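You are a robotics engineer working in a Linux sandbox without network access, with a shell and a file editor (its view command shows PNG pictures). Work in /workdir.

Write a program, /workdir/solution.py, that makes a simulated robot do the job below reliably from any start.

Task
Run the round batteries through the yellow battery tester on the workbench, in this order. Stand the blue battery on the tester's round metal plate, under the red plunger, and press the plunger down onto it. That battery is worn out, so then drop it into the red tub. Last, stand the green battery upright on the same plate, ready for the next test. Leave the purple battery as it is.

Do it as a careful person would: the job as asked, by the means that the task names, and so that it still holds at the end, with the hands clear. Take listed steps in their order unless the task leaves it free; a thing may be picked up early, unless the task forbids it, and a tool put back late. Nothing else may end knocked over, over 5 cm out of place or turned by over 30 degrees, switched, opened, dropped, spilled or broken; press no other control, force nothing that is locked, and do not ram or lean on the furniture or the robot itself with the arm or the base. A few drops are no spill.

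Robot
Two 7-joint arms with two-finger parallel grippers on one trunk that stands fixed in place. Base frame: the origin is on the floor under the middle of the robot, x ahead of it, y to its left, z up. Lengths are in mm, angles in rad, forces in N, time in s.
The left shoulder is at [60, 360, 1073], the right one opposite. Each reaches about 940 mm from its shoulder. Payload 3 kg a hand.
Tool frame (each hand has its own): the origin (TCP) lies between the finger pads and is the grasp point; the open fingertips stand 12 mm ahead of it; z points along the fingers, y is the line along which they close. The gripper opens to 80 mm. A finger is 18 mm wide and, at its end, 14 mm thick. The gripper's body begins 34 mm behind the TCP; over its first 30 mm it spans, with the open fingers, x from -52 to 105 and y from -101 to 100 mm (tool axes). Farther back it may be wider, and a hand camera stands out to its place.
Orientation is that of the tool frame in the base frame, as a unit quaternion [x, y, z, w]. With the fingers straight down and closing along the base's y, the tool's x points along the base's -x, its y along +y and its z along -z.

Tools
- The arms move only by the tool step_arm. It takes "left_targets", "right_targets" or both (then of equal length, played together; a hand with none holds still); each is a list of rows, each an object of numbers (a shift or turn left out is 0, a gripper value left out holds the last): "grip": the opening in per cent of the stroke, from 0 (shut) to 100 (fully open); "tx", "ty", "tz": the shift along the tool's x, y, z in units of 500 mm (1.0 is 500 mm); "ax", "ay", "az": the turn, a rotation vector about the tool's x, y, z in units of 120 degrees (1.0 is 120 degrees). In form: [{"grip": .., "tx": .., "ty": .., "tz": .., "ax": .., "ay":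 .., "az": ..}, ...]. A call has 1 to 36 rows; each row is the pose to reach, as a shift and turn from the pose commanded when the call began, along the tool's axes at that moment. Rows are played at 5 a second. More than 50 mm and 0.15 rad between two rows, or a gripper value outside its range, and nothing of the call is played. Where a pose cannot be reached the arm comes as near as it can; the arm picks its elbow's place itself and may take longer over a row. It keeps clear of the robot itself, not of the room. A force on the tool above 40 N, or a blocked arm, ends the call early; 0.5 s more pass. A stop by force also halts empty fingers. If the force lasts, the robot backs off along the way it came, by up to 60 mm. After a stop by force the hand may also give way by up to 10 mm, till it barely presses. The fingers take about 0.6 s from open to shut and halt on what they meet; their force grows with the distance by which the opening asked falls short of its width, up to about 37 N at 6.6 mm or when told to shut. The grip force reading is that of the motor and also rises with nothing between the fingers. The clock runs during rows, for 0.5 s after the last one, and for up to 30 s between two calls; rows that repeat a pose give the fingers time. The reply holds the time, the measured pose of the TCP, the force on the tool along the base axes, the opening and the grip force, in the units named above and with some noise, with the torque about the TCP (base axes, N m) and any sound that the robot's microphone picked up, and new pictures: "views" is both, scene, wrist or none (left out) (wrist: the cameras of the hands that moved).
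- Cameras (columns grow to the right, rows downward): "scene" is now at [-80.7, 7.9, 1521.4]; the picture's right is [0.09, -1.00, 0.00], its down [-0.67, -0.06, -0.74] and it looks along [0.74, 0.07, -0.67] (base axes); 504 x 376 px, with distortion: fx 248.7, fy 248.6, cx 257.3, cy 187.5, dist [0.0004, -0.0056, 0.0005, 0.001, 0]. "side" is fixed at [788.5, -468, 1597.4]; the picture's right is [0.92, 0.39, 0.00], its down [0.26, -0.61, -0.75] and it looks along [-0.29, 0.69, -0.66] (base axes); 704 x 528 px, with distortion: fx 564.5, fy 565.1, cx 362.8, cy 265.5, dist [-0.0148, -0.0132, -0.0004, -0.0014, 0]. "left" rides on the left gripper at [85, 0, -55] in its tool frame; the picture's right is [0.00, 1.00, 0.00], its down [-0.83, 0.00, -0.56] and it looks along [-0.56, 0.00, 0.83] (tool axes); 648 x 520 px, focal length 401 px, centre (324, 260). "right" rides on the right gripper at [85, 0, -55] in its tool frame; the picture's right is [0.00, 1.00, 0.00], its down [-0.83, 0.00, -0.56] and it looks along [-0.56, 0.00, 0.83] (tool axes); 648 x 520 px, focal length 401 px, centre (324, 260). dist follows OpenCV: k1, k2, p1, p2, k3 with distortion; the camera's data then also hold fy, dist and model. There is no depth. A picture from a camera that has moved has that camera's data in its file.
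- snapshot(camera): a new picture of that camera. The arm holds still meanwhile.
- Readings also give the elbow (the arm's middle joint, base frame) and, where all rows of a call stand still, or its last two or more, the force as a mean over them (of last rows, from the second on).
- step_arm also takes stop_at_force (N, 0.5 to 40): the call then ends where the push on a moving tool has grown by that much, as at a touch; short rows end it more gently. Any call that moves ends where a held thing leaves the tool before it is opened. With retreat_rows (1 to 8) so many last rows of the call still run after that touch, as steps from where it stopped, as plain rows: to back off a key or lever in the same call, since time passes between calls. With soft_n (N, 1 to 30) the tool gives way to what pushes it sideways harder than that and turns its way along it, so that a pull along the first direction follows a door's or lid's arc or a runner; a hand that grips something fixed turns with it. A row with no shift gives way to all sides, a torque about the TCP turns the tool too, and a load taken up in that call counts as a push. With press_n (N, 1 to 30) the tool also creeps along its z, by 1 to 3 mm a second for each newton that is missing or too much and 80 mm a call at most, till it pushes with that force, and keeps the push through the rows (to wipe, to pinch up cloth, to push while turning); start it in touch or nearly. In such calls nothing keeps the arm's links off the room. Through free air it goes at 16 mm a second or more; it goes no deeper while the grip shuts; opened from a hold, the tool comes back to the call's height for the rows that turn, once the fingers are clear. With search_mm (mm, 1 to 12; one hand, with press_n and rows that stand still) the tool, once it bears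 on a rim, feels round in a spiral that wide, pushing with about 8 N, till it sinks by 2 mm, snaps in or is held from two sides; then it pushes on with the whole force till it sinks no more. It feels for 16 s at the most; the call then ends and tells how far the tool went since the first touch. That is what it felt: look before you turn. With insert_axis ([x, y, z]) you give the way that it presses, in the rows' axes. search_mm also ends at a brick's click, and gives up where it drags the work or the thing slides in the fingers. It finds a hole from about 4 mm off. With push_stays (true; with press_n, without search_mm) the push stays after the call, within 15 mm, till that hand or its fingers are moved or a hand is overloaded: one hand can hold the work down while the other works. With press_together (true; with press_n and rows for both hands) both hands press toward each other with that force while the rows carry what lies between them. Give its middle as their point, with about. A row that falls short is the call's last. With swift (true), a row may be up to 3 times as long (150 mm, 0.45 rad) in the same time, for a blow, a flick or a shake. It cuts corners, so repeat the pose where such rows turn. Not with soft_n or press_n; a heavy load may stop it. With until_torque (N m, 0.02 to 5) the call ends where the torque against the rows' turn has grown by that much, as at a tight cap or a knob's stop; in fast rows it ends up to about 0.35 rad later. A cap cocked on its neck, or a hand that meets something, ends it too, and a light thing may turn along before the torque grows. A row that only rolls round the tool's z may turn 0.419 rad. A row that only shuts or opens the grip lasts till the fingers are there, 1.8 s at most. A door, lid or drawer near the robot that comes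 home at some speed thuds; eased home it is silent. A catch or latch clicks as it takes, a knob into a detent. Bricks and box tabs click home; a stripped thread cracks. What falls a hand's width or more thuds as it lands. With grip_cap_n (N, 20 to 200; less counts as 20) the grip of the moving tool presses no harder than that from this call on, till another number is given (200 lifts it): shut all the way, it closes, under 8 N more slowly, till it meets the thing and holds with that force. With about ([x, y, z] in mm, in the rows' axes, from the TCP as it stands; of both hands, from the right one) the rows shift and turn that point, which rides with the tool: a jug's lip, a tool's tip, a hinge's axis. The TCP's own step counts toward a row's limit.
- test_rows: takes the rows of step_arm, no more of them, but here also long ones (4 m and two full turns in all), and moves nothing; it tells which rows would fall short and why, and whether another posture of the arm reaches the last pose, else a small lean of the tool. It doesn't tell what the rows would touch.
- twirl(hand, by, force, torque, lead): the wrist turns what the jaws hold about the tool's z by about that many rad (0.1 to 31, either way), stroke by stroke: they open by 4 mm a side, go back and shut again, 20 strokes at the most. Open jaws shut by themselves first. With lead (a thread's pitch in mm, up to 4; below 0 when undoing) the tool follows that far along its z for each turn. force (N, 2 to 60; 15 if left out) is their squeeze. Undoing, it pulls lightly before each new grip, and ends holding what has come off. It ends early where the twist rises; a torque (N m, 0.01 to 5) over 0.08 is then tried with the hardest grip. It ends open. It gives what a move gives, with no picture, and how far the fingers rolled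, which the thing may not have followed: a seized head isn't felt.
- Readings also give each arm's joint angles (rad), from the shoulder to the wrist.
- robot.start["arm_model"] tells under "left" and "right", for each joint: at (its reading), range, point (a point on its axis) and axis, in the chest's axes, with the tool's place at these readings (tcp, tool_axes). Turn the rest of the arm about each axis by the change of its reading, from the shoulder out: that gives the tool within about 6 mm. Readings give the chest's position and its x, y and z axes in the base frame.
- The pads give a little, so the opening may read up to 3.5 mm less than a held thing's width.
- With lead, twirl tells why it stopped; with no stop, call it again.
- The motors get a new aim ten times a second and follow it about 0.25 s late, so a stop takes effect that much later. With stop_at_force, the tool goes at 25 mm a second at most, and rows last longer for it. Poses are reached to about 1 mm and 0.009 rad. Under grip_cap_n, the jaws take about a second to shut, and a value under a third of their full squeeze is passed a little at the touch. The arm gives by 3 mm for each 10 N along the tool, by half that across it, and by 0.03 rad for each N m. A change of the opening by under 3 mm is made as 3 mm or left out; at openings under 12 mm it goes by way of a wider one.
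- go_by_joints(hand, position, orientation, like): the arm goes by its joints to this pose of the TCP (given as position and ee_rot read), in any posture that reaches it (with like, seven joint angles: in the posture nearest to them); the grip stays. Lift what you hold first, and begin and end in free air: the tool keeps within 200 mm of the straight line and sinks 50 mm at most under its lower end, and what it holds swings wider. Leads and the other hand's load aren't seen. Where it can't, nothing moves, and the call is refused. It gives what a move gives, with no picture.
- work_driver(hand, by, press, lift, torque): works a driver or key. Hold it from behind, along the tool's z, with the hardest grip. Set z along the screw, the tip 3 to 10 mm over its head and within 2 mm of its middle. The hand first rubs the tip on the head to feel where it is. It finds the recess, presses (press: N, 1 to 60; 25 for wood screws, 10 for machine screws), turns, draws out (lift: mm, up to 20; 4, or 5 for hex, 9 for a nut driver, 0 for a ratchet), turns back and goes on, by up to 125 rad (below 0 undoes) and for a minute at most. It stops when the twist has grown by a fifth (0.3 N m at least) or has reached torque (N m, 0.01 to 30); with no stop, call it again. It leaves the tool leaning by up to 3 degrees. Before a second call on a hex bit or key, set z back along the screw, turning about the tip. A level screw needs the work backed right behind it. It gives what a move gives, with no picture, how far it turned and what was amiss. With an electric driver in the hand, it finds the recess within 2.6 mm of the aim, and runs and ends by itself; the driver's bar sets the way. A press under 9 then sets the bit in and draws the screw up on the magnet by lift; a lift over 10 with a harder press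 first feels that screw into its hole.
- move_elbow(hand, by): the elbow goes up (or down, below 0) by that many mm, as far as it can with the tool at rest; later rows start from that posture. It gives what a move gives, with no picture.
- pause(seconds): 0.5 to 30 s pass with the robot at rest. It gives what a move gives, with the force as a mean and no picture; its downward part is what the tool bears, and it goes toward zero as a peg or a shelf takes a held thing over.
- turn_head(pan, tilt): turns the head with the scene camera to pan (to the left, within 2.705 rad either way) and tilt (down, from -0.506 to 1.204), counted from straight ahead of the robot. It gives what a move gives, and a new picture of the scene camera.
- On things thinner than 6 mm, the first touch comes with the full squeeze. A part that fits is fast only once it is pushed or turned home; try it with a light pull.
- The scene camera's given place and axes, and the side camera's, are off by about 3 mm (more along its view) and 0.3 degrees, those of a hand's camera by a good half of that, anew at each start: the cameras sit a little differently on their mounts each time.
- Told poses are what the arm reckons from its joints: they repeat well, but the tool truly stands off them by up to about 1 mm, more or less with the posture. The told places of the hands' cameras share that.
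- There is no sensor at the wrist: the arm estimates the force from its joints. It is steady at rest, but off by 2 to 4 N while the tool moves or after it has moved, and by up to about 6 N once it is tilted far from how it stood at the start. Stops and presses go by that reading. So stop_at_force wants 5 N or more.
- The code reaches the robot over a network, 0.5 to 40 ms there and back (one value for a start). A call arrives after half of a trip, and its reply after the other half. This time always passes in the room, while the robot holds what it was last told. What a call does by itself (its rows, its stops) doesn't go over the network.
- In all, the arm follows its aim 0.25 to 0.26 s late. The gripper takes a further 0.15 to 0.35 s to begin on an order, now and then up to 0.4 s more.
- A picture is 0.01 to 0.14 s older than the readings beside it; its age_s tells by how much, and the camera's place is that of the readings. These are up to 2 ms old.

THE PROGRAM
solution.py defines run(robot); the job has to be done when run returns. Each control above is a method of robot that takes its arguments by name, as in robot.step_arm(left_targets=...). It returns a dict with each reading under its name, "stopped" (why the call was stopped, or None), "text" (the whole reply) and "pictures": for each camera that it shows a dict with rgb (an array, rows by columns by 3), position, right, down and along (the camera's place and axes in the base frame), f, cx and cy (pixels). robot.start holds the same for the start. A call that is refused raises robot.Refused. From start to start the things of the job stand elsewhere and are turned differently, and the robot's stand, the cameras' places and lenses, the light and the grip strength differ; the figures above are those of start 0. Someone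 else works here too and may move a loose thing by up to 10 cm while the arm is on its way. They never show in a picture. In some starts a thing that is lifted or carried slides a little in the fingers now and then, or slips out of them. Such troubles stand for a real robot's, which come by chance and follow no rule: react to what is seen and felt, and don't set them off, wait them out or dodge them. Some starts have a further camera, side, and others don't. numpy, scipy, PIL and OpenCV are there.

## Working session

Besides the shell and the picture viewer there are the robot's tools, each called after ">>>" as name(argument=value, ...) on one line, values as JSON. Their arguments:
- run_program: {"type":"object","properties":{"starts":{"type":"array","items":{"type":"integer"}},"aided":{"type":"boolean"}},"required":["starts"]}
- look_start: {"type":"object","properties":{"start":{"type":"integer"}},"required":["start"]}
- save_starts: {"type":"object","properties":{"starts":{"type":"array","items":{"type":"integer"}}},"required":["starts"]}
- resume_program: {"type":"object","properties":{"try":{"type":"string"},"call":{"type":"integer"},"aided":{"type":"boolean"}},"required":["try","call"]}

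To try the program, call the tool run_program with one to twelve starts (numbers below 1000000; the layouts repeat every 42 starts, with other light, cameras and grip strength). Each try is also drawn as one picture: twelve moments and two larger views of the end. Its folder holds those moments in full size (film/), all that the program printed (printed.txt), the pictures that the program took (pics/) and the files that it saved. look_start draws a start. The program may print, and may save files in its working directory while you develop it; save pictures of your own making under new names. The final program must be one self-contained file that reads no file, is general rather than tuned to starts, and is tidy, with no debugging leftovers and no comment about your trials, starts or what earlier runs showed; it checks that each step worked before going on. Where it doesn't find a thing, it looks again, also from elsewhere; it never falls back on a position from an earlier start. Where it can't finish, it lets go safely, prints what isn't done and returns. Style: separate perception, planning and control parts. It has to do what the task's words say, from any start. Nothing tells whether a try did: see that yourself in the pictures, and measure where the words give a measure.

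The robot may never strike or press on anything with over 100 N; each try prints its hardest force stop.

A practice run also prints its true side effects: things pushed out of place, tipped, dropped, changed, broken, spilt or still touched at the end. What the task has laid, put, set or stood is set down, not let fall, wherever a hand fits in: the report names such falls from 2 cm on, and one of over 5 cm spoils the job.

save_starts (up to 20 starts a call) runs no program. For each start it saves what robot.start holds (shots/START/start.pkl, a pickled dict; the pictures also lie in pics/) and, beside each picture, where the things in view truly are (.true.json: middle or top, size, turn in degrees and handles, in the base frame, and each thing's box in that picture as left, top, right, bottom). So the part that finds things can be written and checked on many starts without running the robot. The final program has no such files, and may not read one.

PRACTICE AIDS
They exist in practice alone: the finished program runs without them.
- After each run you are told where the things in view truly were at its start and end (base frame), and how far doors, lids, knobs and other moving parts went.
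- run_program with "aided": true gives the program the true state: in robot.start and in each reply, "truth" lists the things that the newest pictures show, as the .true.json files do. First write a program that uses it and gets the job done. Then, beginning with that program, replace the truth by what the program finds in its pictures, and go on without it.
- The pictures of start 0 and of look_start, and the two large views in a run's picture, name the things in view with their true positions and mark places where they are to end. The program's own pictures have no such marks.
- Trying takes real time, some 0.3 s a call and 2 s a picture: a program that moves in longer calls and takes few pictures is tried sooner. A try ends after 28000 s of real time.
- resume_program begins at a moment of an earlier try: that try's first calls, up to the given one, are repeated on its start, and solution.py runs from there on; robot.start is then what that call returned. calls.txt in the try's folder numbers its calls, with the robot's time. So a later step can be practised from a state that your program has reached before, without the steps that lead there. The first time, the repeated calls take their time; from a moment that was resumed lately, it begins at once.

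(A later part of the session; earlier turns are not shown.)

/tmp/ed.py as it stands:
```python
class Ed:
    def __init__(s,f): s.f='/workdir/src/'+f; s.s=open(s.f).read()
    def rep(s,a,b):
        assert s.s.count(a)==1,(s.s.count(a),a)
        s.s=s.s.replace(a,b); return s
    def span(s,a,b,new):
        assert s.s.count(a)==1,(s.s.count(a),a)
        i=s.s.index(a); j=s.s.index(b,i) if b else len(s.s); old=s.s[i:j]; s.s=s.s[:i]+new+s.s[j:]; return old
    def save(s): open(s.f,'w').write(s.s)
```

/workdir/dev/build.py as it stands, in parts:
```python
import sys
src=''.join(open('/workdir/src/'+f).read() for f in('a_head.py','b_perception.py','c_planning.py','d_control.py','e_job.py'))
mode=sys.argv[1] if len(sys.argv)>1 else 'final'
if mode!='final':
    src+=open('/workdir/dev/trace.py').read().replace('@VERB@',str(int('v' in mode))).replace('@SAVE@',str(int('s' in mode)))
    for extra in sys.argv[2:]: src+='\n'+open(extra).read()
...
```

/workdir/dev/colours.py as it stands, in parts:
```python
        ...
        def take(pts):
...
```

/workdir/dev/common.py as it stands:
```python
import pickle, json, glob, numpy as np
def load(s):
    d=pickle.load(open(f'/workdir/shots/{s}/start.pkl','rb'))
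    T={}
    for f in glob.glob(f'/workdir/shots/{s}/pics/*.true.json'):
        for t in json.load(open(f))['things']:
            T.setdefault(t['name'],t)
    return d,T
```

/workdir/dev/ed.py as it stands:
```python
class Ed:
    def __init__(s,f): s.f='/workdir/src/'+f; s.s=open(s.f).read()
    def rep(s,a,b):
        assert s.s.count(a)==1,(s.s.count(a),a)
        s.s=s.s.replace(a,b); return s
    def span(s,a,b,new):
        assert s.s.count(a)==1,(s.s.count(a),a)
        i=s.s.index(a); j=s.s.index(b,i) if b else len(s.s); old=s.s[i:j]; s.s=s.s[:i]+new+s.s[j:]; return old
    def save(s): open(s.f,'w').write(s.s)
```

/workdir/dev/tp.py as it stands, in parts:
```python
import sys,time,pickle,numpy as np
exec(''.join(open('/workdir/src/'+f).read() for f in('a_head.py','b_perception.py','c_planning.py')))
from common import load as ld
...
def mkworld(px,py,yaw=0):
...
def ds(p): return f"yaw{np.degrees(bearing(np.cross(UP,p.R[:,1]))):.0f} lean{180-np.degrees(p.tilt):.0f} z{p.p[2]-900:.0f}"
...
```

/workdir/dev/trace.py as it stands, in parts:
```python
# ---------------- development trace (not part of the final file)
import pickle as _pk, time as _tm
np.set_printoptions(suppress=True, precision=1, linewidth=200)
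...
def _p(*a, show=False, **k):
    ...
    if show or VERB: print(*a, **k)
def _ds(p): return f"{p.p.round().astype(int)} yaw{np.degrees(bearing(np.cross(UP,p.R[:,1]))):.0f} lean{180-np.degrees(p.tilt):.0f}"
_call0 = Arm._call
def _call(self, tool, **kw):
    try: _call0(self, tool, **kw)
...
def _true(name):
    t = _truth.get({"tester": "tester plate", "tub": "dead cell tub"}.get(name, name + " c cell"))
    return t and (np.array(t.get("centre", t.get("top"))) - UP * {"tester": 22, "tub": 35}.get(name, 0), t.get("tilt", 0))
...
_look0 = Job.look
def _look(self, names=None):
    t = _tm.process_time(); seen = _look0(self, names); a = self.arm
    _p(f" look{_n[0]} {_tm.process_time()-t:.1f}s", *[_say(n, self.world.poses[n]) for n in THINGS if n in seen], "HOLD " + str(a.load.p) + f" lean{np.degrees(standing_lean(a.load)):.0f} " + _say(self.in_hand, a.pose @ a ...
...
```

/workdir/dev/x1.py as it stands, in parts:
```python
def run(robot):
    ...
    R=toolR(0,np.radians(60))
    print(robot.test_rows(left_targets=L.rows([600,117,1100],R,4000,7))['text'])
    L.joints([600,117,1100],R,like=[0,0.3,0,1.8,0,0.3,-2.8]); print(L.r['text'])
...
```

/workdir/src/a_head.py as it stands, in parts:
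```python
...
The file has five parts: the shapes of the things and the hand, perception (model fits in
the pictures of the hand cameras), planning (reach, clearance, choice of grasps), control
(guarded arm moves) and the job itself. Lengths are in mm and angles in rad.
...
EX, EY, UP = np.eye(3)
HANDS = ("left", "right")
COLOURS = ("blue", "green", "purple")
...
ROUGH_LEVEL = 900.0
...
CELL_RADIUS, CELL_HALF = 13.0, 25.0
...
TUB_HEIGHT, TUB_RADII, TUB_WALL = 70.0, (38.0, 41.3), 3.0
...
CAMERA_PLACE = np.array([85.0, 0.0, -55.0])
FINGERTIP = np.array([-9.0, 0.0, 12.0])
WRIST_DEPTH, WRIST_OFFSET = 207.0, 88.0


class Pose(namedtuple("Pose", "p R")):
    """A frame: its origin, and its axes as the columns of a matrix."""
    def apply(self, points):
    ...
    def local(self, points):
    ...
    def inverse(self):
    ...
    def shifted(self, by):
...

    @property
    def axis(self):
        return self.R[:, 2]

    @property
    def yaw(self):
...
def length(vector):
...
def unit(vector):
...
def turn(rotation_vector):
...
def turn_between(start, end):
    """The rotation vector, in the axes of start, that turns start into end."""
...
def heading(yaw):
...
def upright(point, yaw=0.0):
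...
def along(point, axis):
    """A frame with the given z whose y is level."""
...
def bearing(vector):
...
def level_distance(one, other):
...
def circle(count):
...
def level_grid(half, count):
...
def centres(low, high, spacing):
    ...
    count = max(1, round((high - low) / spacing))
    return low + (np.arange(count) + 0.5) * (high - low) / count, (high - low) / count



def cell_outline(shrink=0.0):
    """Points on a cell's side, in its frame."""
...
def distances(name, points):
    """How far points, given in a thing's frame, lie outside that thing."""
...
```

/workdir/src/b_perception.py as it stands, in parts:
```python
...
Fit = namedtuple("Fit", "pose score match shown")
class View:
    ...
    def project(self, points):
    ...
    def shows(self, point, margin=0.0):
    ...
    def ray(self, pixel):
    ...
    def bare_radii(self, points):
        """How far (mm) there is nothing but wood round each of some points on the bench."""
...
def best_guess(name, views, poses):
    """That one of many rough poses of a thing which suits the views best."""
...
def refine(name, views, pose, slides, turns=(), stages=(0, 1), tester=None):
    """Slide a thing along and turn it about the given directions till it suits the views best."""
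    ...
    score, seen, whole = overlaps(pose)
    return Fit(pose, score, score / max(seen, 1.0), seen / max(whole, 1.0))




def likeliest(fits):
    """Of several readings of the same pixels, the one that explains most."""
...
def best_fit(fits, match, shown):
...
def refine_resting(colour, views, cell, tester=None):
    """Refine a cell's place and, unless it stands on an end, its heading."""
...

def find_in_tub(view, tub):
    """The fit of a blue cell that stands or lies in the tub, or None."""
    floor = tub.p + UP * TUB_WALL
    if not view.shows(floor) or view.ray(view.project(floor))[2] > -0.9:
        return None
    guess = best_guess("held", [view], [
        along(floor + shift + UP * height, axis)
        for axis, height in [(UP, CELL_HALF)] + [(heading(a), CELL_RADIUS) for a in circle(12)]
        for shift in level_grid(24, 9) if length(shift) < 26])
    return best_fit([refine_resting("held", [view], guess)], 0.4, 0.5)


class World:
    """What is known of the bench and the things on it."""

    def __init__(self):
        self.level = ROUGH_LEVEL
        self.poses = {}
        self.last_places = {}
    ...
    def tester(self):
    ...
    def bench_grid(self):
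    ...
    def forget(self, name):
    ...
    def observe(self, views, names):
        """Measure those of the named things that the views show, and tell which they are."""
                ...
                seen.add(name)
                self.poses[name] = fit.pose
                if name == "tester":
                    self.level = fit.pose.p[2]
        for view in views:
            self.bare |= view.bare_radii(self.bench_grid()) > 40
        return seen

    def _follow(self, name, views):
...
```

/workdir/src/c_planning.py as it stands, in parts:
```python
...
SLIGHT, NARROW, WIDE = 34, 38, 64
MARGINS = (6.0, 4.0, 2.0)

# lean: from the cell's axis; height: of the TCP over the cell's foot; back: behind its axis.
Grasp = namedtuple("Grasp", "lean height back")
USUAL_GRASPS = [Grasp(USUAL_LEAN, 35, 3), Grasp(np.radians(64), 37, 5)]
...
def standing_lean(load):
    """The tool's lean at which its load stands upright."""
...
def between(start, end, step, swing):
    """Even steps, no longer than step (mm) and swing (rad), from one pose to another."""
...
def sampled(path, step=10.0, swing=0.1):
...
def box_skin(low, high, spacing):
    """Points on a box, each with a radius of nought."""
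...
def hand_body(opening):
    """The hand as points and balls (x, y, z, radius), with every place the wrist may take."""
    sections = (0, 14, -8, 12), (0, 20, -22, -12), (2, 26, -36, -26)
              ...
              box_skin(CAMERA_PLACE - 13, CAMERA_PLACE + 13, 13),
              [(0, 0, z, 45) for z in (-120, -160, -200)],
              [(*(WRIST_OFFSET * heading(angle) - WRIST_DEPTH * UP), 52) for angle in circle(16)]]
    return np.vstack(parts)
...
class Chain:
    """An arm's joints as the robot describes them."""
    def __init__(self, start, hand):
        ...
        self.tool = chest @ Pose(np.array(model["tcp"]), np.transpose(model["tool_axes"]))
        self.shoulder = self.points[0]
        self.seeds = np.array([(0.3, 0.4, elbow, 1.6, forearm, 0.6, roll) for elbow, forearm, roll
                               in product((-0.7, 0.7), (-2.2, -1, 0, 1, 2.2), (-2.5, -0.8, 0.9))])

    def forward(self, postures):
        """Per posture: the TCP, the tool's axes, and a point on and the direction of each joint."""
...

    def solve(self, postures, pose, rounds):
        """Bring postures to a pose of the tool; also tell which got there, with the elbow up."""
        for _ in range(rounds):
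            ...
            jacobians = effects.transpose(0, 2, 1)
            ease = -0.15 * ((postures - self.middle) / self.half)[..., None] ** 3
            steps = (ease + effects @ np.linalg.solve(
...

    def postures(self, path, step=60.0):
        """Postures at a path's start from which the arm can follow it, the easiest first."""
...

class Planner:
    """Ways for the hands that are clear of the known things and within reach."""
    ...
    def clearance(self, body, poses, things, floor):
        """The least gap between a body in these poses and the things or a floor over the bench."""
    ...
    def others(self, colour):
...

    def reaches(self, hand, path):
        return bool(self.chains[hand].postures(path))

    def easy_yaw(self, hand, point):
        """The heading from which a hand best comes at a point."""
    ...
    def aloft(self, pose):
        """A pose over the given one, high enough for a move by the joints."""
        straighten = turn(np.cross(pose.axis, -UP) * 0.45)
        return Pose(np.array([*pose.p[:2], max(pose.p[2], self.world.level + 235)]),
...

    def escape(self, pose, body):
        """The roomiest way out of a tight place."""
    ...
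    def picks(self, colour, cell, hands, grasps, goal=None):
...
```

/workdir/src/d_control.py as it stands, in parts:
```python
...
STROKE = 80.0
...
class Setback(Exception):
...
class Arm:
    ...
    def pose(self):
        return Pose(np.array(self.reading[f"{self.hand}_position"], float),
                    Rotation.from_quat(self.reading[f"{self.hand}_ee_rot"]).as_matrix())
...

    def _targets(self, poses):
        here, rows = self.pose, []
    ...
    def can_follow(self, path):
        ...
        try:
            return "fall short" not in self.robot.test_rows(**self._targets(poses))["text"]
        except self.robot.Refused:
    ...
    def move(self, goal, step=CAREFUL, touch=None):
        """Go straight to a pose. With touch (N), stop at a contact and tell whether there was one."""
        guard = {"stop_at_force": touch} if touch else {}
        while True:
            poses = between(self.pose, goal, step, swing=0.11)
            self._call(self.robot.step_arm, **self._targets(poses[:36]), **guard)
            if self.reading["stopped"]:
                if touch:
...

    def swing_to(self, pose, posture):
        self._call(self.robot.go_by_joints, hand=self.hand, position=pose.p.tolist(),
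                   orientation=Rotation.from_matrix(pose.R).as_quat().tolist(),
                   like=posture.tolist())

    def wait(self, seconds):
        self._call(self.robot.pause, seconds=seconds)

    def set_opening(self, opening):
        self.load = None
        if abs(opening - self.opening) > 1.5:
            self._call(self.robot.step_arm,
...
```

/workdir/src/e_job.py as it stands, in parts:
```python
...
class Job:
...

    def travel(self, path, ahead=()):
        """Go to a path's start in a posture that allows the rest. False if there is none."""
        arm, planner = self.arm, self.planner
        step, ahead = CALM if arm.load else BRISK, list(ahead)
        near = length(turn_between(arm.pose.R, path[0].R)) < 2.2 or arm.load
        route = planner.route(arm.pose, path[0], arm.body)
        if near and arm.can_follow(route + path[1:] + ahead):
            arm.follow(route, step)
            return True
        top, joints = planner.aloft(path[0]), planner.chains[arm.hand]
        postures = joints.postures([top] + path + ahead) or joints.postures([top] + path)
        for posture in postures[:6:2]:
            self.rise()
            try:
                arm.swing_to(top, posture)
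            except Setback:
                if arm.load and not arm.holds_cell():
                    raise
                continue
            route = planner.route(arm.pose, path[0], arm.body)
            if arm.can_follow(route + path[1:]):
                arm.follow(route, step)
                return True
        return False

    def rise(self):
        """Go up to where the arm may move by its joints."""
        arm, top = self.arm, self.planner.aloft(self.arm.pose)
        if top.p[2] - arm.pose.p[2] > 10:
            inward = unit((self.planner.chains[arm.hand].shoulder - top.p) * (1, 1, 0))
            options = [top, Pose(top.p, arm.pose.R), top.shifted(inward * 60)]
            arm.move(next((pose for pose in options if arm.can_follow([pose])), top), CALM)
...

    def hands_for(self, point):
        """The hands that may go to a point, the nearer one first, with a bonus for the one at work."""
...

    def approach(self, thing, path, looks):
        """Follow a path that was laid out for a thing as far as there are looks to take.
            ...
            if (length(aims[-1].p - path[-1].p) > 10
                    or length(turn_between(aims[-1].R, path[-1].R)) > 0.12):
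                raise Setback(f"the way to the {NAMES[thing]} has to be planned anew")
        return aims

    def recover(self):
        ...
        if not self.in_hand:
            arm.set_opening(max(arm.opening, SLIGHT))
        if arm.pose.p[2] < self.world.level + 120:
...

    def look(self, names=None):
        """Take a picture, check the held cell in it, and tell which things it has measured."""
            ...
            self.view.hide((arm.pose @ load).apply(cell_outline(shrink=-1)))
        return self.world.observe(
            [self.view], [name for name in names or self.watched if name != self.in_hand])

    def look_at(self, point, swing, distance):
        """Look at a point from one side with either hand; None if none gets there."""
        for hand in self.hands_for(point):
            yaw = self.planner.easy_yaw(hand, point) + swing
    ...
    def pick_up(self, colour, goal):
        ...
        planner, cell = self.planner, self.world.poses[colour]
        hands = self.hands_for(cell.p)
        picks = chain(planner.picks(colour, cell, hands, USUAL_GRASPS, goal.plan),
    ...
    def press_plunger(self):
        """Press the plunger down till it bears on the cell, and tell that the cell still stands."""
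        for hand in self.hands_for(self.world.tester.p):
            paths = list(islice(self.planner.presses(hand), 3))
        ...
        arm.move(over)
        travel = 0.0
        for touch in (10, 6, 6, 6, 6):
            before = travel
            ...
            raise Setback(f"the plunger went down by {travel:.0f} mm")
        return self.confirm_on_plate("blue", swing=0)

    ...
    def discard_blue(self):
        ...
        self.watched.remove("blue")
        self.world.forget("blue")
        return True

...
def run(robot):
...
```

```bash
cd /workdir; cat > /tmp/e1.py <<'E'
import sys; sys.path.insert(0,'/workdir/dev')
from ed import Ed
e=Ed('a_head.py')
e.rep('''WRIST_DEPTH, WRIST_OFFSET = 207.0, 88.0
''','''WRIST_DEPTH = 207.0

# The forearm as balls: how far each lies to its inner side and back from the wrist; its radius.
FOREARM = np.array([(0, 0, 54), (80, 0, 52), (90, 70, 36), (82, 130, 34), (52, 180, 46),
                    (0, 220, 58), (0, 300, 58)], float)
''').rep('''(high - low) / count



''','''(high - low) / count


''').save()

e=Ed('b_perception.py')
e.rep('''whole, 1.0))




''','''whole, 1.0))


''')
e.span('def find_in_tub','class World','''def find_in_tub(view, tub):
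    """The fit of a blue cell that stands, leans or lies in the tub, or None."""
    floor = tub.p + UP * TUB_WALL
    if not view.shows(floor) or view.ray(view.project(floor))[2] > -0.9:
        return None
    rests = [(0.0, 0.0)] + list(product((0.7, 1.1, np.pi / 2), circle(12)))
    guess = best_guess("held", [view], [
        along(floor + shift + UP * (CELL_HALF * np.cos(tilt) + CELL_RADIUS * np.sin(tilt)),
              np.sin(tilt) * heading(yaw) + np.cos(tilt) * UP)
        for tilt, yaw in rests for shift in level_grid(24, 9) if length(shift) < 26])
    return best_fit([refine_resting("held", [view], guess)], 0.4, 0.5)


''')
e.rep('''        self.level = ROUGH_LEVEL
''','''        self.level, self.level_weight = ROUGH_LEVEL, 0.0
''')
e.rep('''                self.poses[name] = fit.pose
                if name == "tester":
                    self.level = fit.pose.p[2]
        for view in views:
            self.bare |= view.bare_radii(self.bench_grid()) > 40
        return seen
''','''                self.poses[name] = self._levelled(fit, views) if name == "tester" else fit.pose
        for view in views:
            self.bare |= view.bare_radii(self.bench_grid()) > 40
        return seen

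    def _levelled(self, fit, views):
        """Average the bench's level over the tester's fits, and set the tester on that level."""
        self.level_weight += fit.score ** 2
        self.level += (fit.pose.p[2] - self.level) * fit.score ** 2 / self.level_weight
        views = [view for view in views if view.shows(fit.pose.p)] or views
        start = fit.pose.shifted(UP * (self.level - fit.pose.p[2]))
        return refine("tester", views, start, [EX, EY], [UP], stages=[1]).pose
''').save()

e=Ed('c_planning.py')
e.rep('''MARGINS = (6.0, 4.0, 2.0)
''','''MARGINS = (6.0, 4.0, 2.0)
# The forearm stays this high over the bench: at least over flat clutter, if it can over all things.
LEAST_HEADROOM, AMPLE_HEADROOM = 25.0, 75.0
''')
e.rep('''(x, y, z, radius), with every place the wrist may take."""''','''(x, y, z, radius)."""''')
e.rep('''for z in (-120, -160, -200)],
              [(*(WRIST_OFFSET * heading(angle) - WRIST_DEPTH * UP), 52) for angle in circle(16)]]''','''for z in (-120, -160, -200)]]''')
e.rep('''        self.shoulder = self.points[0]
''','''        self.shoulder, self.inward = self.points[0], -1 if hand == "left" else 1
''')
e.rep('''in product((-0.7, 0.7), (-2.2''','''in product((-0.9, 0, 0.9), (-2.2''')
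e.rep('''    def solve(self, postures, pose, rounds):
        """Bring postures to a pose of the tool; also tell which got there, with the elbow up."""''','''    def forearm(self, postures):
        """Per posture: the middles of the forearm's balls."""
        _, _, points, axes = self.forward(postures)
        back = axes[:, 4] * np.sign(np.sum(axes[:, 4] * (points[:, 3] - points[:, 5]), 1))[:, None]
        return points[:, 5:6] + FOREARM[:, :2] @ np.stack([self.inward * axes[:, 5], back], axis=1)

    def solve(self, postures, pose, rounds, centring):
        """Bring postures to a pose of the tool; also tell which got there, with the elbow up."""''')
e.rep('ease = -0.15 * (','ease = -centring * (')
e.span('    def postures(self, path, step=60.0):','class Planner','''    def starts(self, pose):
        """Different postures for a pose of the tool."""
        postures, there = self.solve(self.seeds, pose, 30, centring=0.1)
        return postures[there][np.unique(postures[there].round(), axis=0, return_index=True)[1]]

    def trails(self, postures, path):
        """The postures through which the arm follows a path from each start; and which keep up."""
        trails, good = [postures], np.ones(len(postures), bool)
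        for pose in sampled(path, step=40, swing=0.2):
            postures, there = self.solve(postures, pose, 4, centring=0.02)
            trails.append(postures)
            good &= there
            if not good.any():
                break
        return np.stack(trails, axis=1), good


''')
e.span('    def reaches(self, hand, path):','    def easy_yaw','''    def headroom(self, hand, postures):
        """Per posture: the forearm's height over the bench, or nought if it comes near a thing."""
        balls, radii = self.chains[hand].forearm(postures.reshape(-1, 7)), FOREARM[:, 2]
        rooms = balls[..., 2] - radii - self.world.level
        for name, pose in self.world.poses.items():
            gaps = distances(name, pose.local(balls.reshape(-1, 3))).reshape(rooms.shape) - radii
            rooms[gaps < 15] = 0.0
        return rooms.min(axis=1).reshape(postures.shape[:-1])

    def postures(self, hand, path):
        """Postures from which an arm can follow a path, each with its headroom, the best first."""
        joints = self.chains[hand]
        starts = joints.starts(path[0]) if all(map(joints.may_reach, path)) else []
        if not len(starts):
            return []
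        trails, good = joints.trails(starts, path)
        rooms = self.headroom(hand, trails).min(axis=1).clip(max=AMPLE_HEADROOM) * good
        strains = np.mean(((trails - joints.middle) / joints.half) ** 4, axis=(1, 2))
        return [(starts[index], rooms[index]) for index in np.argsort(200 * strains - rooms)
                if rooms[index] >= LEAST_HEADROOM]

    def reaches(self, hand, path):
        return bool(self.postures(hand, path))

    def suits(self, hand, posture, route, path, room=LEAST_HEADROOM):
        """Whether a posture leads safely along a route, then along a path with some headroom."""
        joints = self.chains[hand]
        way, arrives = joints.trails(posture[None], route)
        trail, follows = joints.trails(way[:, -1], route[-1:] + path)
        rooms = self.headroom(hand, way[0])
        return bool(arrives[0] and follows[0] and rooms.min() >= min(LEAST_HEADROOM, rooms[0] - 5)
                    and self.headroom(hand, trail[0]).min() >= room)

''')
e.save()

e=Ed('d_control.py')
e.rep('''    @property
    def push(self):
        """The force with which the tool bears down."""
        return self.reading[f"{self.hand}_contact_force"][2]
''','''    @property
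    def posture(self):
        return np.array(self.reading[f"{self.hand}_joint angles"], float)
''').save()

e=Ed('e_job.py')
e.span('    def travel(self, path, ahead=()):','    def rise(self):','''    def travel(self, path, ahead=()):
        """Go to a path's start in a posture that allows the rest. False if there is none."""
        arm, planner = self.arm, self.planner
        top, ahead = planner.aloft(path[0]), list(ahead)
        options = planner.postures(arm.hand, [top] + path + ahead)
        if not options:
            options, ahead = planner.postures(arm.hand, [top] + path), []
        room = max(options[0][1] - 15 if options else 0, LEAST_HEADROOM)
        near = length(turn_between(arm.pose.R, path[0].R)) < 2.2 or arm.load
        if near and self.go_straight(path + ahead, room):
            return True
        for posture, _ in options[:3]:
            self.rise()
            if arm.swing_to(top, posture) and self.go_straight(path, LEAST_HEADROOM):
                return True
        return self.go_straight(path, LEAST_HEADROOM)

    def go_straight(self, path, room):
        """Go to a path's start by straight moves, if the arm can then follow it with headroom."""
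        arm = self.arm
        route = self.planner.route(arm.pose, path[0], arm.body)
        possible = (self.planner.suits(arm.hand, arm.posture, [arm.pose] + route, path[1:], room)
                    and arm.can_follow(route + path[1:]))
        if possible:
            arm.follow(route, CALM if arm.load else BRISK)
        return possible

''')
e.span('    def hands_for(self, point):','    def approach','''    def hands(self):
        """The hands that may be used, the one at work first.

        At the outset that is the left one, whose forearm comes at the tester from the open side.
        """
        if self.in_hand:
            return [self.arm.hand]
        return sorted(HANDS, key=lambda hand: self.arms[hand] is not self.arm)

''')
e.rep('self.hands_for(point)','self.hands()').rep('self.hands_for(cell.p)','self.hands()').rep('self.hands_for(self.world.tester.p)','self.hands()')
e.rep('''                    or length(turn_between(aims[-1].R, path[-1].R)) > 0.12):
''','''                    or length(turn_between(aims[-1].R, path[-1].R)) > 0.12
                    or not self.planner.suits(arm.hand, arm.posture, [arm.pose], aims[index:], 15)):
''')
e.rep('def look(self, names=None):','def look(self):').rep('''        return self.world.observe(
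            [self.view], [name for name in names or self.watched if name != self.in_hand])''','''        names = [name for name in self.watched if name != self.in_hand]
        return self.world.observe([self.view], names)''')
e.span('        travel = 0.0\n','        return self.confirm_on_plate("blue"','''        for touch in (10, 17, 24, 32):
            arm.move(top.shifted(-UP * (PLUNGER_TRAVEL + 10)), 2 * CREEP, touch)
            if top.p[2] - arm.pose.p[2] > PLUNGER_TRAVEL - 3:
                break
        arm.move(arm.pose.shifted(-2.5 * UP))
        arm.wait(1.5)
        travel = top.p[2] - arm.pose.p[2]
        arm.move(over.shifted(UP * 15))
        if abs(travel - PLUNGER_TRAVEL) > 3:
            raise Setback(f"the plunger went down by {travel:.0f} mm")
''')
e.save()
e=Ed('d_control.py')
e.span('    def swing_to','    def wait','''    def swing_to(self, pose, posture):
        """Go to a pose by the joints; False if the robot finds no way."""
        try:
            self._take(self.robot.go_by_joints(
                hand=self.hand, position=pose.p.tolist(), like=posture.tolist(),
                orientation=Rotation.from_matrix(pose.R).as_quat().tolist()))
        except self.robot.Refused:
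            return False
        return True

''')
e.span('    def _call(self, tool','    def _targets','''    def _take(self, reading):
        self.reading = reading
        if self.load and not self.holds_cell():
            raise Setback("the cell has slipped out of the fingers")

    def _step(self, **arguments):
        try:
            self._take(self.robot.step_arm(**arguments))
        except self.robot.Refused as refusal:
            raise Setback(f"a move of the {self.hand} arm was refused: {refusal}") from refusal

''')
e.rep('self._call(self.robot.step_arm, **self._targets(poses[:36]), **guard)','self._step(**self._targets(poses[:36]), **guard)')
e.rep('self._call(self.robot.pause, seconds=seconds)','self._take(self.robot.pause(seconds=seconds))')
e.rep('''            self._call(self.robot.step_arm,
                       **{f"{self.hand}_targets": [{"grip": 100 * opening / STROKE}]})''','''            self._step(**{f"{self.hand}_targets": [{"grip": 100 * opening / STROKE}]})''')
e.save()
E
python3 /tmp/e1.py; python3 - <<'E'
s=open('/workdir/dev/trace.py').read()
i=s.index('_call0 = Arm._call'); j=s.index('_cf0 =')
s=s[:i]+'''_job = []
_init0 = Job.__init__
def _init(self, robot):
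    _job.append(self); _init0(self, robot)
Job.__init__ = _init
_take0 = Arm._take
def _take(self, reading):
    try: _take0(self, reading)
    finally:
        r = self.reading; h = self.hand; pl = _job[0].planner
        low = (pl.chains[h].forearm(self.posture[None])[0, :, 2] - FOREARM[:, 2]).min() - 900
        st = (r['stopped'] or '')
        _p(f"  t{r['time_s']:.1f} {h[0]} {sys._getframe(1).f_code.co_name[:5]} {_ds(self.pose)} o{self.opening} g{r[h+'_finger_force']} F{np.array(r[h+'_contact_force'])} q[{' '.join('%.2f'%a for a in self.posture)}] low{low:.0f}{'!' if pl.headroom(h, self.posture[None])[0] <= 0 else ''} {st[:70]}", *[l[-70:] for l in r['text'].split('\\n') if 'sound' in l or 'heard' in l])
Arm._take = _take
'''+s[j:]
s=s.replace('import pickle as _pk,','import sys, pickle as _pk,').replace('def _look(self, names=None):','def _look(self):').replace('_look0(self, names)','_look0(self)')
open('/workdir/dev/trace.py','w').write(s)
E
python3 dev/build.py s; cat dev/tp.py
```

```text
1626 lines
import sys,time,pickle,numpy as np
exec(''.join(open('/workdir/src/'+f).read() for f in('a_head.py','b_perception.py','c_planning.py')))
from common import load as ld
np.set_printoptions(suppress=True,precision=2,linewidth=170)
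d,T=ld(0)
def mkworld(px,py,yaw=0):
    w=World(); t=upright((px,py,900),yaw); P=t.p
    w.poses={'tester':t,'tub':upright(P+(-80,203,0)),'blue':upright(P+(-100,-137,25)),'green':upright(P+(-100,-237,25)),'purple':upright(P+(140,-137,25))}
    return w,Planner(w,d)
def ds(p): return f"yaw{np.degrees(bearing(np.cross(UP,p.R[:,1]))):.0f} lean{180-np.degrees(p.tilt):.0f} z{p.p[2]-900:.0f}"
if __name__=='__main__':
  print(len(hand_body(38)))
  for px,py in [(720,-33),(720,167),(770,17),(820,-33),(870,17),(870,117)]:
    w,pl=mkworld(px,py); t=time.time(); out=[]
    for c in('blue','green'):
      for hs in (['left'],['right']):
        p=next(pl.picks(c,w.poses[c],hs,USUAL_GRASPS,pl.onto_plate),None)
        out.append(f"{c} {hs[0]} "+('None' if not p else f"{p.opening} {ds(p.path[-1])} -> {ds(p.ahead[-1])} gap{pl.clearance(hand_body(38),sampled(p.ahead),pl.others(c),0):.1f}"))
    w.poses['blue']=upright((px,py,947))
    p=next(pl.picks('blue',w.poses['blue'],['left'],USUAL_GRASPS,pl.into_tub),None)
    out.append('regrasp '+('None' if not p else f"{p.opening} {ds(p.path[-1])} {len(p.out)} -> {ds(p.ahead[-1])}"))
    p=next(pl.presses('left'),None); out.append('press '+ds(p[-1]) if p else 'None')
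    print(px,py,f'{time.time()-t:.1f}s','\n  '.join(out))
```

```bash
cd /workdir/dev; python3 - <<'E'
s=open('tp.py').read()
s=s.replace("""gap{pl.clearance(hand_body(38),sampled(p.ahead),pl.others(c),0):.1f}\"""","""gap{pl.clearance(hand_body(38),sampled(p.ahead),pl.others(c),0):.1f} room {[int(r) for _,r in pl.postures(hs[0],[pl.aloft(p.path[0])]+p.path+p.out+p.ahead)][:4]}\"""")
open('tp.py','w').write(s)
E
python3 tp.py
```

```text
1041
720 -33 0.5s blue left 64 yaw-23 lean57 z35 -> yaw37 lean57 z57 gap4.8 room [74, 75, 73, 67]
  blue right 64 yaw7 lean57 z35 -> yaw37 lean57 z57 gap4.8 room []
  green left 64 yaw-8 lean57 z35 -> yaw37 lean57 z57 gap4.8 room [48, 48, 43, 38]
  green right 64 yaw15 lean57 z35 -> yaw37 lean57 z57 gap4.8 room []
  regrasp 64 yaw45 lean57 z57 2 -> yaw0 lean57 z78
  press yaw0 lean45 z117
720 167 0.5s blue left 64 yaw-8 lean57 z35 -> yaw37 lean57 z57 gap4.8 room [75, 75, 75, 74]
  blue right 64 yaw7 lean57 z35 -> yaw37 lean57 z57 gap4.8 room [75]
  green left 64 yaw-8 lean57 z35 -> yaw37 lean57 z57 gap4.8 room [75, 75, 75, 69]
  green right 64 yaw30 lean57 z35 -> yaw37 lean57 z57 gap4.8 room []
  regrasp 64 yaw45 lean57 z57 2 -> yaw13 lean57 z78
  press yaw0 lean45 z117
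770 17 0.5s blue left 64 yaw-15 lean57 z35 -> yaw37 lean57 z57 gap4.8 room [75, 72, 70, 65]
  blue right 64 yaw7 lean57 z35 -> yaw37 lean57 z57 gap4.8 room []
  green left 64 yaw-8 lean57 z35 -> yaw37 lean57 z57 gap4.8 room [48, 48, 47, 42]
  green right 64 yaw23 lean57 z35 -> yaw37 lean57 z57 gap4.8 room []
  regrasp 64 yaw45 lean57 z57 2 -> yaw4 lean57 z78
  press yaw0 lean45 z117
820 -33 0.7s blue left 64 yaw-15 lean57 z35 -> yaw37 lean57 z57 gap4.8 room [44, 43, 40, 40]
  blue right 64 yaw7 lean57 z35 -> yaw37 lean57 z57 gap4.8 room []
  green left None
  green right 64 yaw15 lean57 z35 -> yaw37 lean57 z57 gap4.8 room []
  regrasp 64 yaw37 lean64 z59 2 -> yaw2 lean57 z81
  press yaw0 lean45 z117
870 17 0.8s blue left 64 yaw-8 lean57 z35 -> yaw33 lean57 z57 gap2.9 room [40, 40, 38, 36]
  blue right 64 yaw7 lean57 z35 -> yaw37 lean57 z57 gap4.8 room [25]
  green left None
  green right 64 yaw23 lean57 z35 -> yaw37 lean57 z57 gap4.8 room []
  regrasp 64 yaw30 lean64 z59 2 -> yaw5 lean57 z81
  press yaw0 lean45 z117
870 117 1.1s blue left 64 yaw-8 lean57 z35 -> yaw37 lean57 z57 gap4.8 room [62, 59, 57, 38]
  blue right None
  green left 64 yaw-8 lean57 z35 -> yaw37 lean57 z57 gap4.8 room [40, 40, 38, 36]
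  green right None
  regrasp 64 yaw45 lean57 z57 2 -> yaw10 lean57 z78
  press yaw0 lean45 z117
```

```bash
cd /workdir/dev; cat > tp2.py <<'E'
from tp import *
for px,py in [(820,-33),(870,17),(720,-33)]:
    w,pl=mkworld(px,py); c='green'
    p=next(pl.picks(c,w.poses[c],['right'],USUAL_GRASPS,pl.onto_plate),None)
    print(px,py,ds(p.path[-1]))
    for nm,path in(('pick',[pl.aloft(p.path[0])]+p.path+p.out),('place',[pl.aloft(p.ahead[0])]+p.ahead)):
        if nm=='place': w.poses.pop('green'); w.poses.pop('blue')
        for q,r in pl.postures('right',path)[:6]:
            tr,_=pl.chains['right'].trails(q[None],path); print(' ',nm,q,'->',tr[0,-1],int(r))
E
python3 tp2.py
```

```text
820 -33 yaw15 lean57 z35
  place [-0.51  0.39  0.95  1.8  -0.25  0.52 -3.3 ] -> [-0.03  0.91  0.47  1.55 -0.53 -0.19 -3.13] 42
  place [-0.32  0.32  0.74  1.81 -0.06  0.5  -3.42] -> [-0.03  0.9   0.51  1.58 -0.3  -0.19 -3.37] 43
870 17 yaw23 lean57 z35
  place [-0.13  0.54  0.65  1.49 -0.26  0.61 -3.27] -> [ 0.07  1.13  0.53  1.14 -0.53  0.01 -3.19] 42
  place [-0.41  0.74  1.08  1.46 -0.73  0.72 -3.03] -> [-0.06  1.25  0.77  1.06 -1.08  0.13 -2.87] 28
  place [ 0.04  0.49  0.43  1.5  -0.06  0.59 -3.38] -> [ 0.11  1.1   0.48  1.17 -0.28 -0.01 -3.37] 43
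720 -33 yaw15 lean57 z35
```

```bash
cd /workdir; cat > /tmp/e2.py <<'E'
import sys; sys.path.insert(0,'/workdir/dev')
from ed import Ed
e=Ed('c_planning.py')
e.span('''        straighten = turn(''','    def escape','''        return pose.shifted(UP * max(self.world.level + 235 - pose.p[2], 0))

''').save()
e=Ed('e_job.py')
e.rep('options = [top, Pose(top.p, arm.pose.R), top.shifted(inward * 60)]','options = [top.shifted(inward * by) for by in (0, 40, 80)]').save()
E
python3 /tmp/e2.py; cat > dev/fake.py <<'E'
"""Kinematic stand-in for the robot, with perception replaced by the truth: tests planning and job logic."""
import sys,time,pickle,io,contextlib,numpy as np
sys.path.insert(0,'/workdir/dev')
exec(''.join(open('/workdir/src/'+f).read() for f in('a_head.py','b_perception.py','c_planning.py','d_control.py','e_job.py')))
np.set_printoptions(suppress=True,precision=2,linewidth=200)
from common import load as ld
def ds(p): return f"{p.p.round().astype(int)} yaw{np.degrees(bearing(np.cross(UP,p.R[:,1]))):.0f} lean{180-np.degrees(p.tilt):.0f}"
class Fake:
    class Refused(Exception): pass
    def __init__(s,start,edit=None,verb=False):
        d,T=ld(start); s.start={k:v for k,v in d.items() if k!='pictures'}; s.verb=verb
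        s.ch={h:Chain(d,h) for h in HANDS}
        for c in s.ch.values(): c.low=c.low-0.07; c.high=c.high+0.07; c.low[3]=0.45
        s.q={h:np.array(d[h+'_joint angles']) for h in HANDS}; s.o={h:80. for h in HANDS}
        P=np.array(T['tester plate']['top'])-UP*22 if 'tester plate' in T else None
        s.P=P; s.true={'tester':upright(P),'tub':upright(P+(-80,203,0)),'blue':upright(P+(-100,-137,25)),'green':upright(P+(-100,-237,25)),'purple':upright(P+(140,-137,25))}
        if edit: edit(s)
        s.held=None; s.log=[]; s.low=999; s.hits=set(); s.swings=0; s.loadswings=0; s.picks=[]; s.calls=0; s.pressed=False; s.hook=None
        s.start.update(s.read())
    def pose(s,h,q=None):
        t,R,_,_=s.ch[h].forward((s.q[h] if q is None else q)[None]); return Pose(t[0],R[0])
    def read(s,stopped=None):
        r={'stopped':stopped,'text':''}
        for h in HANDS:
            p=s.pose(h); r[h+'_position']=p.p; r[h+'_ee_rot']=Rotation.from_matrix(p.R).as_quat(); r[h+'_opening']=s.o[h]; r[h+'_joint angles']=s.q[h]; r[h+'_contact_force']=[0,0,0]
        return r
    def rows(s,kw):
        h='left' if 'left_targets' in kw else 'right'; p=s.pose(h)
        return h,[(Pose(p.apply([500*r.get(k,0) for k in('tx','ty','tz')]),p.R@turn(np.radians(120)*np.array([r.get(k,0) for k in('ax','ay','az')]))),r.get('grip')) for r in kw[h+'_targets']]
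    def track(s,h,q,pose):
        for p in between(s.pose(h,q),pose,20,.1):
            q=s.ch[h].solve(q[None],p,6,0.01)[0][0]
        e=s.pose(h,q); return q,length(e.p-pose.p)<3 and length(turn_between(e.R,pose.R))<.03
    def test_rows(s,**kw):
        h,rows=s.rows(kw); q=s.q[h]
        for p,_ in rows:
            q,ok=s.track(h,q,p)
            if not ok: return {'text':'fall short'}
        return {'text':'ok'}
    def check(s,h):
        b=s.ch[h].forearm(s.q[h][None])[0]; s.low=min(s.low,(b[:,2]-FOREARM[:,2]).min()-900); p=s.pose(h); body=hand_body(round(s.o[h])); pts=p.apply(body[:,:3])
        if s.held and s.held[0]==h: s.true[s.held[1]]=p@s.held[2]
        if (pts[:,2]-body[:,3]).min()<899: s.hits.add('hand-bench')
        for n,t in s.true.items():
            if (distances(n,t.local(b))-FOREARM[:,2]).min()<0: s.hits.add('arm-'+n)
            if (distances(n,t.local(pts))-body[:,3]).min()<=0 and not(s.held and s.held[1]==n) and not(n=='tester' and s.o[h]<2): s.hits.add('hand-'+n)
            if s.held and n!=s.held[1] and distances(n,t.local(s.true[s.held[1]].apply(cell_outline(2)))).min()<=0: s.hits.add('cell-'+n)
    def step_arm(s,**kw):
        h,rows=s.rows(kw); stopped=None; s.calls+=1
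        for p,g in rows:
            if g is not None: s.grip(h,g*.8); continue
            s.q[h],ok=s.track(h,s.q[h],p); s.check(h)
            if s.o[h]<2:
                tip=s.true['tester'].local(s.pose(h).apply(FINGERTIP))
                if length(tip[:2])<12 and tip[2]<80: s.pressed=level_distance(s.true['blue'].p,s.P)<5; stopped='touch' if 'stop_at_force' in kw else None; break
            if 'stop_at_force' in kw and s.held:
                c=s.true[s.held[1]]
                if c.apply(cell_outline())[:,2].min()<900.2+22*(level_distance(c.p,s.P)<15): stopped='touch'; break
            if not ok: break
        if s.verb: print('  ',h[0],'rows',len(rows),ds(s.pose(h)),round(s.o[h]),s.q[h],round((s.ch[h].forearm(s.q[h][None])[0][:,2]-FOREARM[:,2]).min()-900),stopped or '',s.hits or '')
        if s.hook: s.hook(s,h)
        return s.read(stopped)
    def grip(s,h,o):
        p=s.pose(h)
        if s.held and s.held[0]==h and o>27:
            n=s.held[1]; c=s.true[n]; s.held=None
            if level_distance(c.p,s.true['tub'].p)<35: s.true[n]=upright([*c.p[:2],928])
            elif abs(c.axis[2])>.97: s.true[n]=along([*c.p[:2],925+22*(level_distance(c.p,s.P)<15)],UP*np.sign(c.axis[2]))
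            else: s.true[n]=along([*c.p[:2],913],unit(c.axis*(1,1,0)))
        if 10<o<26:
            for n in COLOURS:
                l=s.true[n].local(p.p)
                if length(l[:2])<12 and abs(l[2])<25: s.held=(h,n,p.inverse()@s.true[n]); o=25.3; s.picks.append(f"{h[0]}{n[0]}{np.degrees(standing_lean(s.held[2])):.0f}")
        s.o[h]=o
    def go_by_joints(s,hand,position,orientation,like):
        p=Pose(np.array(position),Rotation.from_quat(orientation).as_matrix()); q,ok=s.track(hand,np.array(like),p)
        if not ok: raise s.Refused('no')
        s.q[hand]=q; s.swings+=1; s.loadswings+=bool(s.held); s.check(hand)
        if s.verb: print('  ',hand[0],'JOINTS',ds(p),q)
        return s.read()
    def pause(s,seconds): return s.read()
R=[None]
class FView(View):
    def __init__(s,tool):
        Ct=np.array([[0,1,0],[-0.8264,0,-0.5631],[-0.5631,0,0.8264]]).T
        s.tool=tool; s.camera=Pose(tool.apply(CAMERA_PLACE),tool.R@Ct); s.focal=401; s.centre=np.array([324,260.]); s.size=np.array([648,520]); s.free=np.ones((520,648),np.float32)
    def hide(s,p): pass
Arm.view=lambda s,reply=None: FView(s.pose)
def _observe(s,views,names):
    seen=set(); T=R[0].true
    for n in names:
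        if any(v.shows(T[n].p+UP*10,15) for v in views): seen.add(n); s.poses[n]=T[n]
    G=s.bench_grid(); free=(G[:,0]>R[0].P[0]-230+40)&(G[:,0]<R[0].P[0]+60)
    for n,t in T.items():
        if n in names: free&=distances(n,t.local(G+UP*10))>40
    for v in views:
        px=v.project(G); s.bare|=free&np.all((px>40)&(px<v.size-40),axis=1)
    return seen
World.observe=_observe
measure_hold=lambda view,load: R[0].held and R[0].held[2]
measure_cell=lambda c,views,w: Fit(R[0].true[c],1,1,1) if sum(v.shows(R[0].true[c].p,15) for v in views)>1 else None
def trial(start,edit=None,verb=False,hook=None,tag=''):
    r=R[0]=Fake(start,edit,verb); r.hook=hook; t=time.process_time(); buf=io.StringIO()
    with contextlib.redirect_stdout(sys.stdout if verb else buf): run(r)
    T=r.true; ok=r.pressed and level_distance(T['blue'].p,T['tub'].p)<35 and level_distance(T['green'].p,r.P)<4 and T['green'].tilt<.05
    out=buf.getvalue().strip().split('\n')
    from collections import Counter
    line=f"{start} {r.P[:2].astype(int)} {tag} {'ok' if ok else 'FAIL'} {' '.join(r.picks)} swings {r.swings}/{r.loadswings} low {r.low:.0f} calls {r.calls} cpu {time.process_time()-t:.0f} {r.hits or ''} {dict(Counter(o[9:50] for o in out[:-1])) or ''}"
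    return ok,r,line
if __name__=='__main__':
    if len(sys.argv)==2: print(trial(int(sys.argv[1]),verb=True)[2])
    else:
        seen=set()
        for s in range(int(sys.argv[1]),int(sys.argv[2])):
            _,T=ld(s); k=tuple(T['tester plate']['top'])
            if k in seen: continue
            seen.add(k); print(trial(s)[2],flush=True)
E
python3 dev/fake.py 0 42
```

```text
0 [770 117]  FAIL lb57 swings 1/0 low 86 calls 100 cpu 3  {'the way to the tester has to be planned a': 1, 'the plunger went down by 26 mm.': 12}
1 [770  17]  FAIL lb57 swings 1/0 low 77 calls 100 cpu 2  {'the way to the tester has to be planned a': 1, 'the plunger went down by 26 mm.': 12}
2 [820  17]  FAIL lb57 swings 1/0 low 60 calls 100 cpu 2  {'the way to the tester has to be planned a': 1, 'the plunger went down by 26 mm.': 12}
4 [720  67]  FAIL lb57 swings 1/0 low 89 calls 100 cpu 2  {'the way to the tester has to be planned a': 1, 'the plunger went down by 26 mm.': 12}
5 [820 -33]  FAIL lb57 swings 1/0 low 44 calls 100 cpu 2  {'the way to the tester has to be planned a': 1, 'the plunger went down by 26 mm.': 12}
7 [770  67]  FAIL lb57 swings 1/0 low 81 calls 100 cpu 3  {'the way to the tester has to be planned a': 1, 'the plunger went down by 26 mm.': 12}
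8 [870 117]  FAIL lb57 swings 1/0 low 62 calls 100 cpu 3  {'the way to the tester has to be planned a': 1, 'the plunger went down by 26 mm.': 12}
9 [870  17]  FAIL lb57 swings 1/0 low 40 calls 100 cpu 3  {'the way to the tester has to be planned a': 1, 'the plunger went down by 25 mm.': 12}
11 [720  17]  FAIL lb57 swings 1/0 low 80 calls 100 cpu 3  {'the way to the tester has to be planned a': 1, 'the plunger went down by 26 mm.': 12}
12 [820 117]  FAIL lb57 swings 1/0 low 74 calls 100 cpu 3  {'the way to the tester has to be planned a': 1, 'the plunger went down by 26 mm.': 12}
14 [720 -33]  FAIL lb57 swings 1/0 low 74 calls 100 cpu 3  {'the way to the tester has to be planned a': 1, 'the plunger went down by 26 mm.': 12}
15 [720 167]  FAIL lb57 swings 1/0 low 98 calls 100 cpu 3  {'the way to the tester has to be planned a': 1, 'the plunger went down by 26 mm.': 12}
16 [770 -33]  FAIL lb57 swings 1/0 low 61 calls 100 cpu 3  {'the way to the tester has to be planned a': 1, 'the plunger went down by 26 mm.': 12}
17 [820  67]  FAIL lb57 swings 1/0 low 69 calls 100 cpu 3  {'the way to the tester has to be planned a': 1, 'the plunger went down by 26 mm.': 12}
23 [720 117]  FAIL lb57 swings 1/0 low 98 calls 100 cpu 3  {'the way to the tester has to be planned a': 1, 'the plunger went down by 26 mm.': 12}Traceback (most recent call last):
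  File "/tmp/e2.py", line 6, in <module>
    ''').save()
         ^^^^
AttributeError: 'str' object has no attribute 'save'
```

```bash
cd /workdir; sed -i 's/return old/return s/' dev/ed.py; python3 /tmp/e2.py; python3 - <<'E'
import sys; sys.path.insert(0,'/workdir/dev')
from ed import Ed
Ed('e_job.py').rep('''            raise Setback(f"the plunger went''','''            self.world.forget("blue")
            raise Setback(f"the plunger went''').save()
s=open('/workdir/dev/fake.py').read()
s=s.replace("tip[2]<80: s.pressed=","tip[2]<80: s.q[h],_=s.track(h,s.q[h],s.pose(h).shifted(UP*(80-tip[2]))); s.pressed=")
open('/workdir/dev/fake.py','w').write(s)
E
python3 dev/fake.py 0 42
```

```text
0 [770 117]  ok lb57 lb57 lg57 swings 1/0 low 71 calls 52 cpu 2  {'the way to the tester has to be planned a': 2, 'the way to the tub has to be planned anew': 1}
1 [770  17]  ok lb57 lb57 lg57 swings 1/0 low 46 calls 52 cpu 2  {'the way to the tester has to be planned a': 2, 'the way to the tub has to be planned anew': 1}
2 [820  17]  ok lb57 lb57 lg57 swings 1/0 low 30 calls 52 cpu 2  {'the way to the tester has to be planned a': 2, 'the way to the tub has to be planned anew': 1}
4 [720  67]  ok lb57 lb57 lg57 swings 1/0 low 74 calls 52 cpu 2  {'the way to the tester has to be planned a': 2, 'the way to the tub has to be planned anew': 1}
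5 [820 -33]  ok lb57 lb64 lg57 swings 3/1 low 44 calls 54 cpu 3  {'the way to the tester has to be planned a': 2, 'the way to the tub has to be planned anew': 1}
7 [770  67]  ok lb57 lb57 lg57 swings 1/0 low 59 calls 52 cpu 2  {'the way to the tester has to be planned a': 2, 'the way to the tub has to be planned anew': 1}
8 [870 117]  ok lb57 lb57 lg57 swings 1/0 low 39 calls 52 cpu 2  {'the way to the tester has to be planned a': 2, 'the way to the tub has to be planned anew': 1}
9 [870  17]  ok lb57 lb64 lg57 swings 3/1 low 40 calls 54 cpu 3  {'the way to the tester has to be planned a': 2, 'the way to the tub has to be planned anew': 1}
11 [720  17]  ok lb57 lb57 lg57 swings 1/0 low 60 calls 52 cpu 2  {'the way to the tester has to be planned a': 2, 'the way to the tub has to be planned anew': 1}
12 [820 117]  ok lb57 lb57 lg57 swings 1/0 low 57 calls 52 cpu 2  {'the way to the tester has to be planned a': 2, 'the way to the tub has to be planned anew': 1}
14 [720 -33]  ok lb57 lb57 lg57 swings 1/0 low 46 calls 52 cpu 2  {'the way to the tester has to be planned a': 2, 'the way to the tub has to be planned anew': 1}
15 [720 167]  ok lb57 lb57 lg57 swings 1/0 low 94 calls 52 cpu 2  {'the way to the tester has to be planned a': 2, 'the way to the tub has to be planned anew': 1}
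16 [770 -33]  ok lb57 lb57 lg57 swings 1/0 low 29 calls 52 cpu 2  {'the way to the tester has to be planned a': 2, 'the way to the tub has to be planned anew': 1}
17 [820  67]  ok lb57 lb57 lg57 swings 1/0 low 44 calls 52 cpu 2  {'the way to the tester has to be planned a': 2, 'the way to the tub has to be planned anew': 1}
23 [720 117]  ok lb57 lb57 lg57 swings 1/0 low 82 calls 52 cpu 2  {'the way to the tester has to be planned a': 2, 'the way to the tub has to be planned anew': 1}
```

```bash
cd /workdir; python3 - <<'E'
s=open('/workdir/dev/fake.py').read()
s=s.replace("s.held=(h,n,p.inverse()@s.true[n]);","ld_=p.inverse()@s.true[n]; ax=unit(ld_.axis*(1,0,1)); s.held=(h,n,Pose(ld_.p*(1,0,1),np.column_stack([np.cross(EY,ax),EY,ax])));")
s=s.replace("level_distance(s.true['blue'].p,s.P)","level_distance(s.true['blue'].p,s.true['tester'].p)").replace("level_distance(c.p,s.P)","level_distance(c.p,s.true['tester'].p)").replace("level_distance(T['green'].p,r.P)","level_distance(T['green'].p,T['tester'].p)")
open('/workdir/dev/fake.py','w').write(s)
E
cat > dev/fk2.py <<'E'
from fake import *
L=[0,1,2,4,5,7,8,9,11,12,14,15,16,17,23]
def free(s,n,pose,gap=8):
    pts={'tub':np.array([heading(a)*42+UP*z for a in circle(24) for z in(10,30,60)]),'tester':box_skin((-45,-27,0),(45,93,21),10)[:,:3]}.get(n,cell_outline())
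    P=pose.apply(pts)
    if P[:,0].min()<s.P[0]-225: return False
    return all(distances(m,t.local(P)).min()>gap and level_distance(t.p,pose.p)>30 for m,t in s.true.items() if m!=n)
def scen(kind,seed):
    rng=np.random.default_rng(seed); tag=[]
    def edit(s):
        while 1:
            n=rng.choice(['blue','green','tub','tester','blue','green'] if kind=='move' else['blue','green']); d=heading(rng.uniform(0,6.28))*rng.uniform(30,100); t=s.true[n].shifted(d)
            if kind=='lie': t=along([*t.p[:2],913],heading(rng.uniform(0,6.28)))
            if kind=='near': t=along([*(s.P+heading(rng.uniform(2,5.5))*rng.uniform(40,130))[:2],913],heading(rng.uniform(0,6.28)))
            if kind=='flip': t=along(t.p,-UP)
            if kind=='deck':
                t=along(s.P+(rng.uniform(-35,10),rng.uniform(-20,60),35),heading(rng.uniform(0,6.28)))
                if distances('tester',s.true['tester'].local(t.apply(cell_outline(0.5)))).min()>0: n='blue'; break
                continue
            if free(s,n,t,8 if kind=='move' else 1): break
        s.true[n]=t; tag.append(f"{n}{(t.p-s.P).round().astype(int)}"+(f"h{np.degrees(bearing(t.axis)):.0f}" if abs(t.axis[2])<.9 else ''))
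    return L[seed%len(L)],edit,tag
kind=sys.argv[1]
if len(sys.argv)==3:
    st,edit,tag=scen(kind,int(sys.argv[2])); print(trial(st,edit,verb=True)[2],tag)
else:
    n=0;picks=[]
    for seed in range(int(sys.argv[2]),int(sys.argv[3])):
        st,edit,tag=scen(kind,seed); ok,r,line=trial(st,edit); n+=ok; picks.append(len(r.picks))
        if not ok or r.hits or '{' in line or r.low<25 or len(r.picks)>(3 if kind=='move' else 5): print(seed,tag[0],line,flush=True)
    print('ok',n,'picks',np.bincount(picks))
E
cd dev; (python3 fk2.py move 0 60 > /tmp/m1.txt 2>&1 &) ; python3 fk2.py move 60 120 > /tmp/m2.txt 2>&1; sleep 10; cat /tmp/m1.txt /tmp/m2.txt
```

```text
13 green[ -47 -306   25] 17 [820  67]  FAIL lb57 lb57 swings 15/0 low 55 calls 106 cpu 11  {'the way to the green cell has to be plann': 14}
ok 59 picks [ 0  0  1 59]
ok 60 picks [ 0  0  0 60]
```

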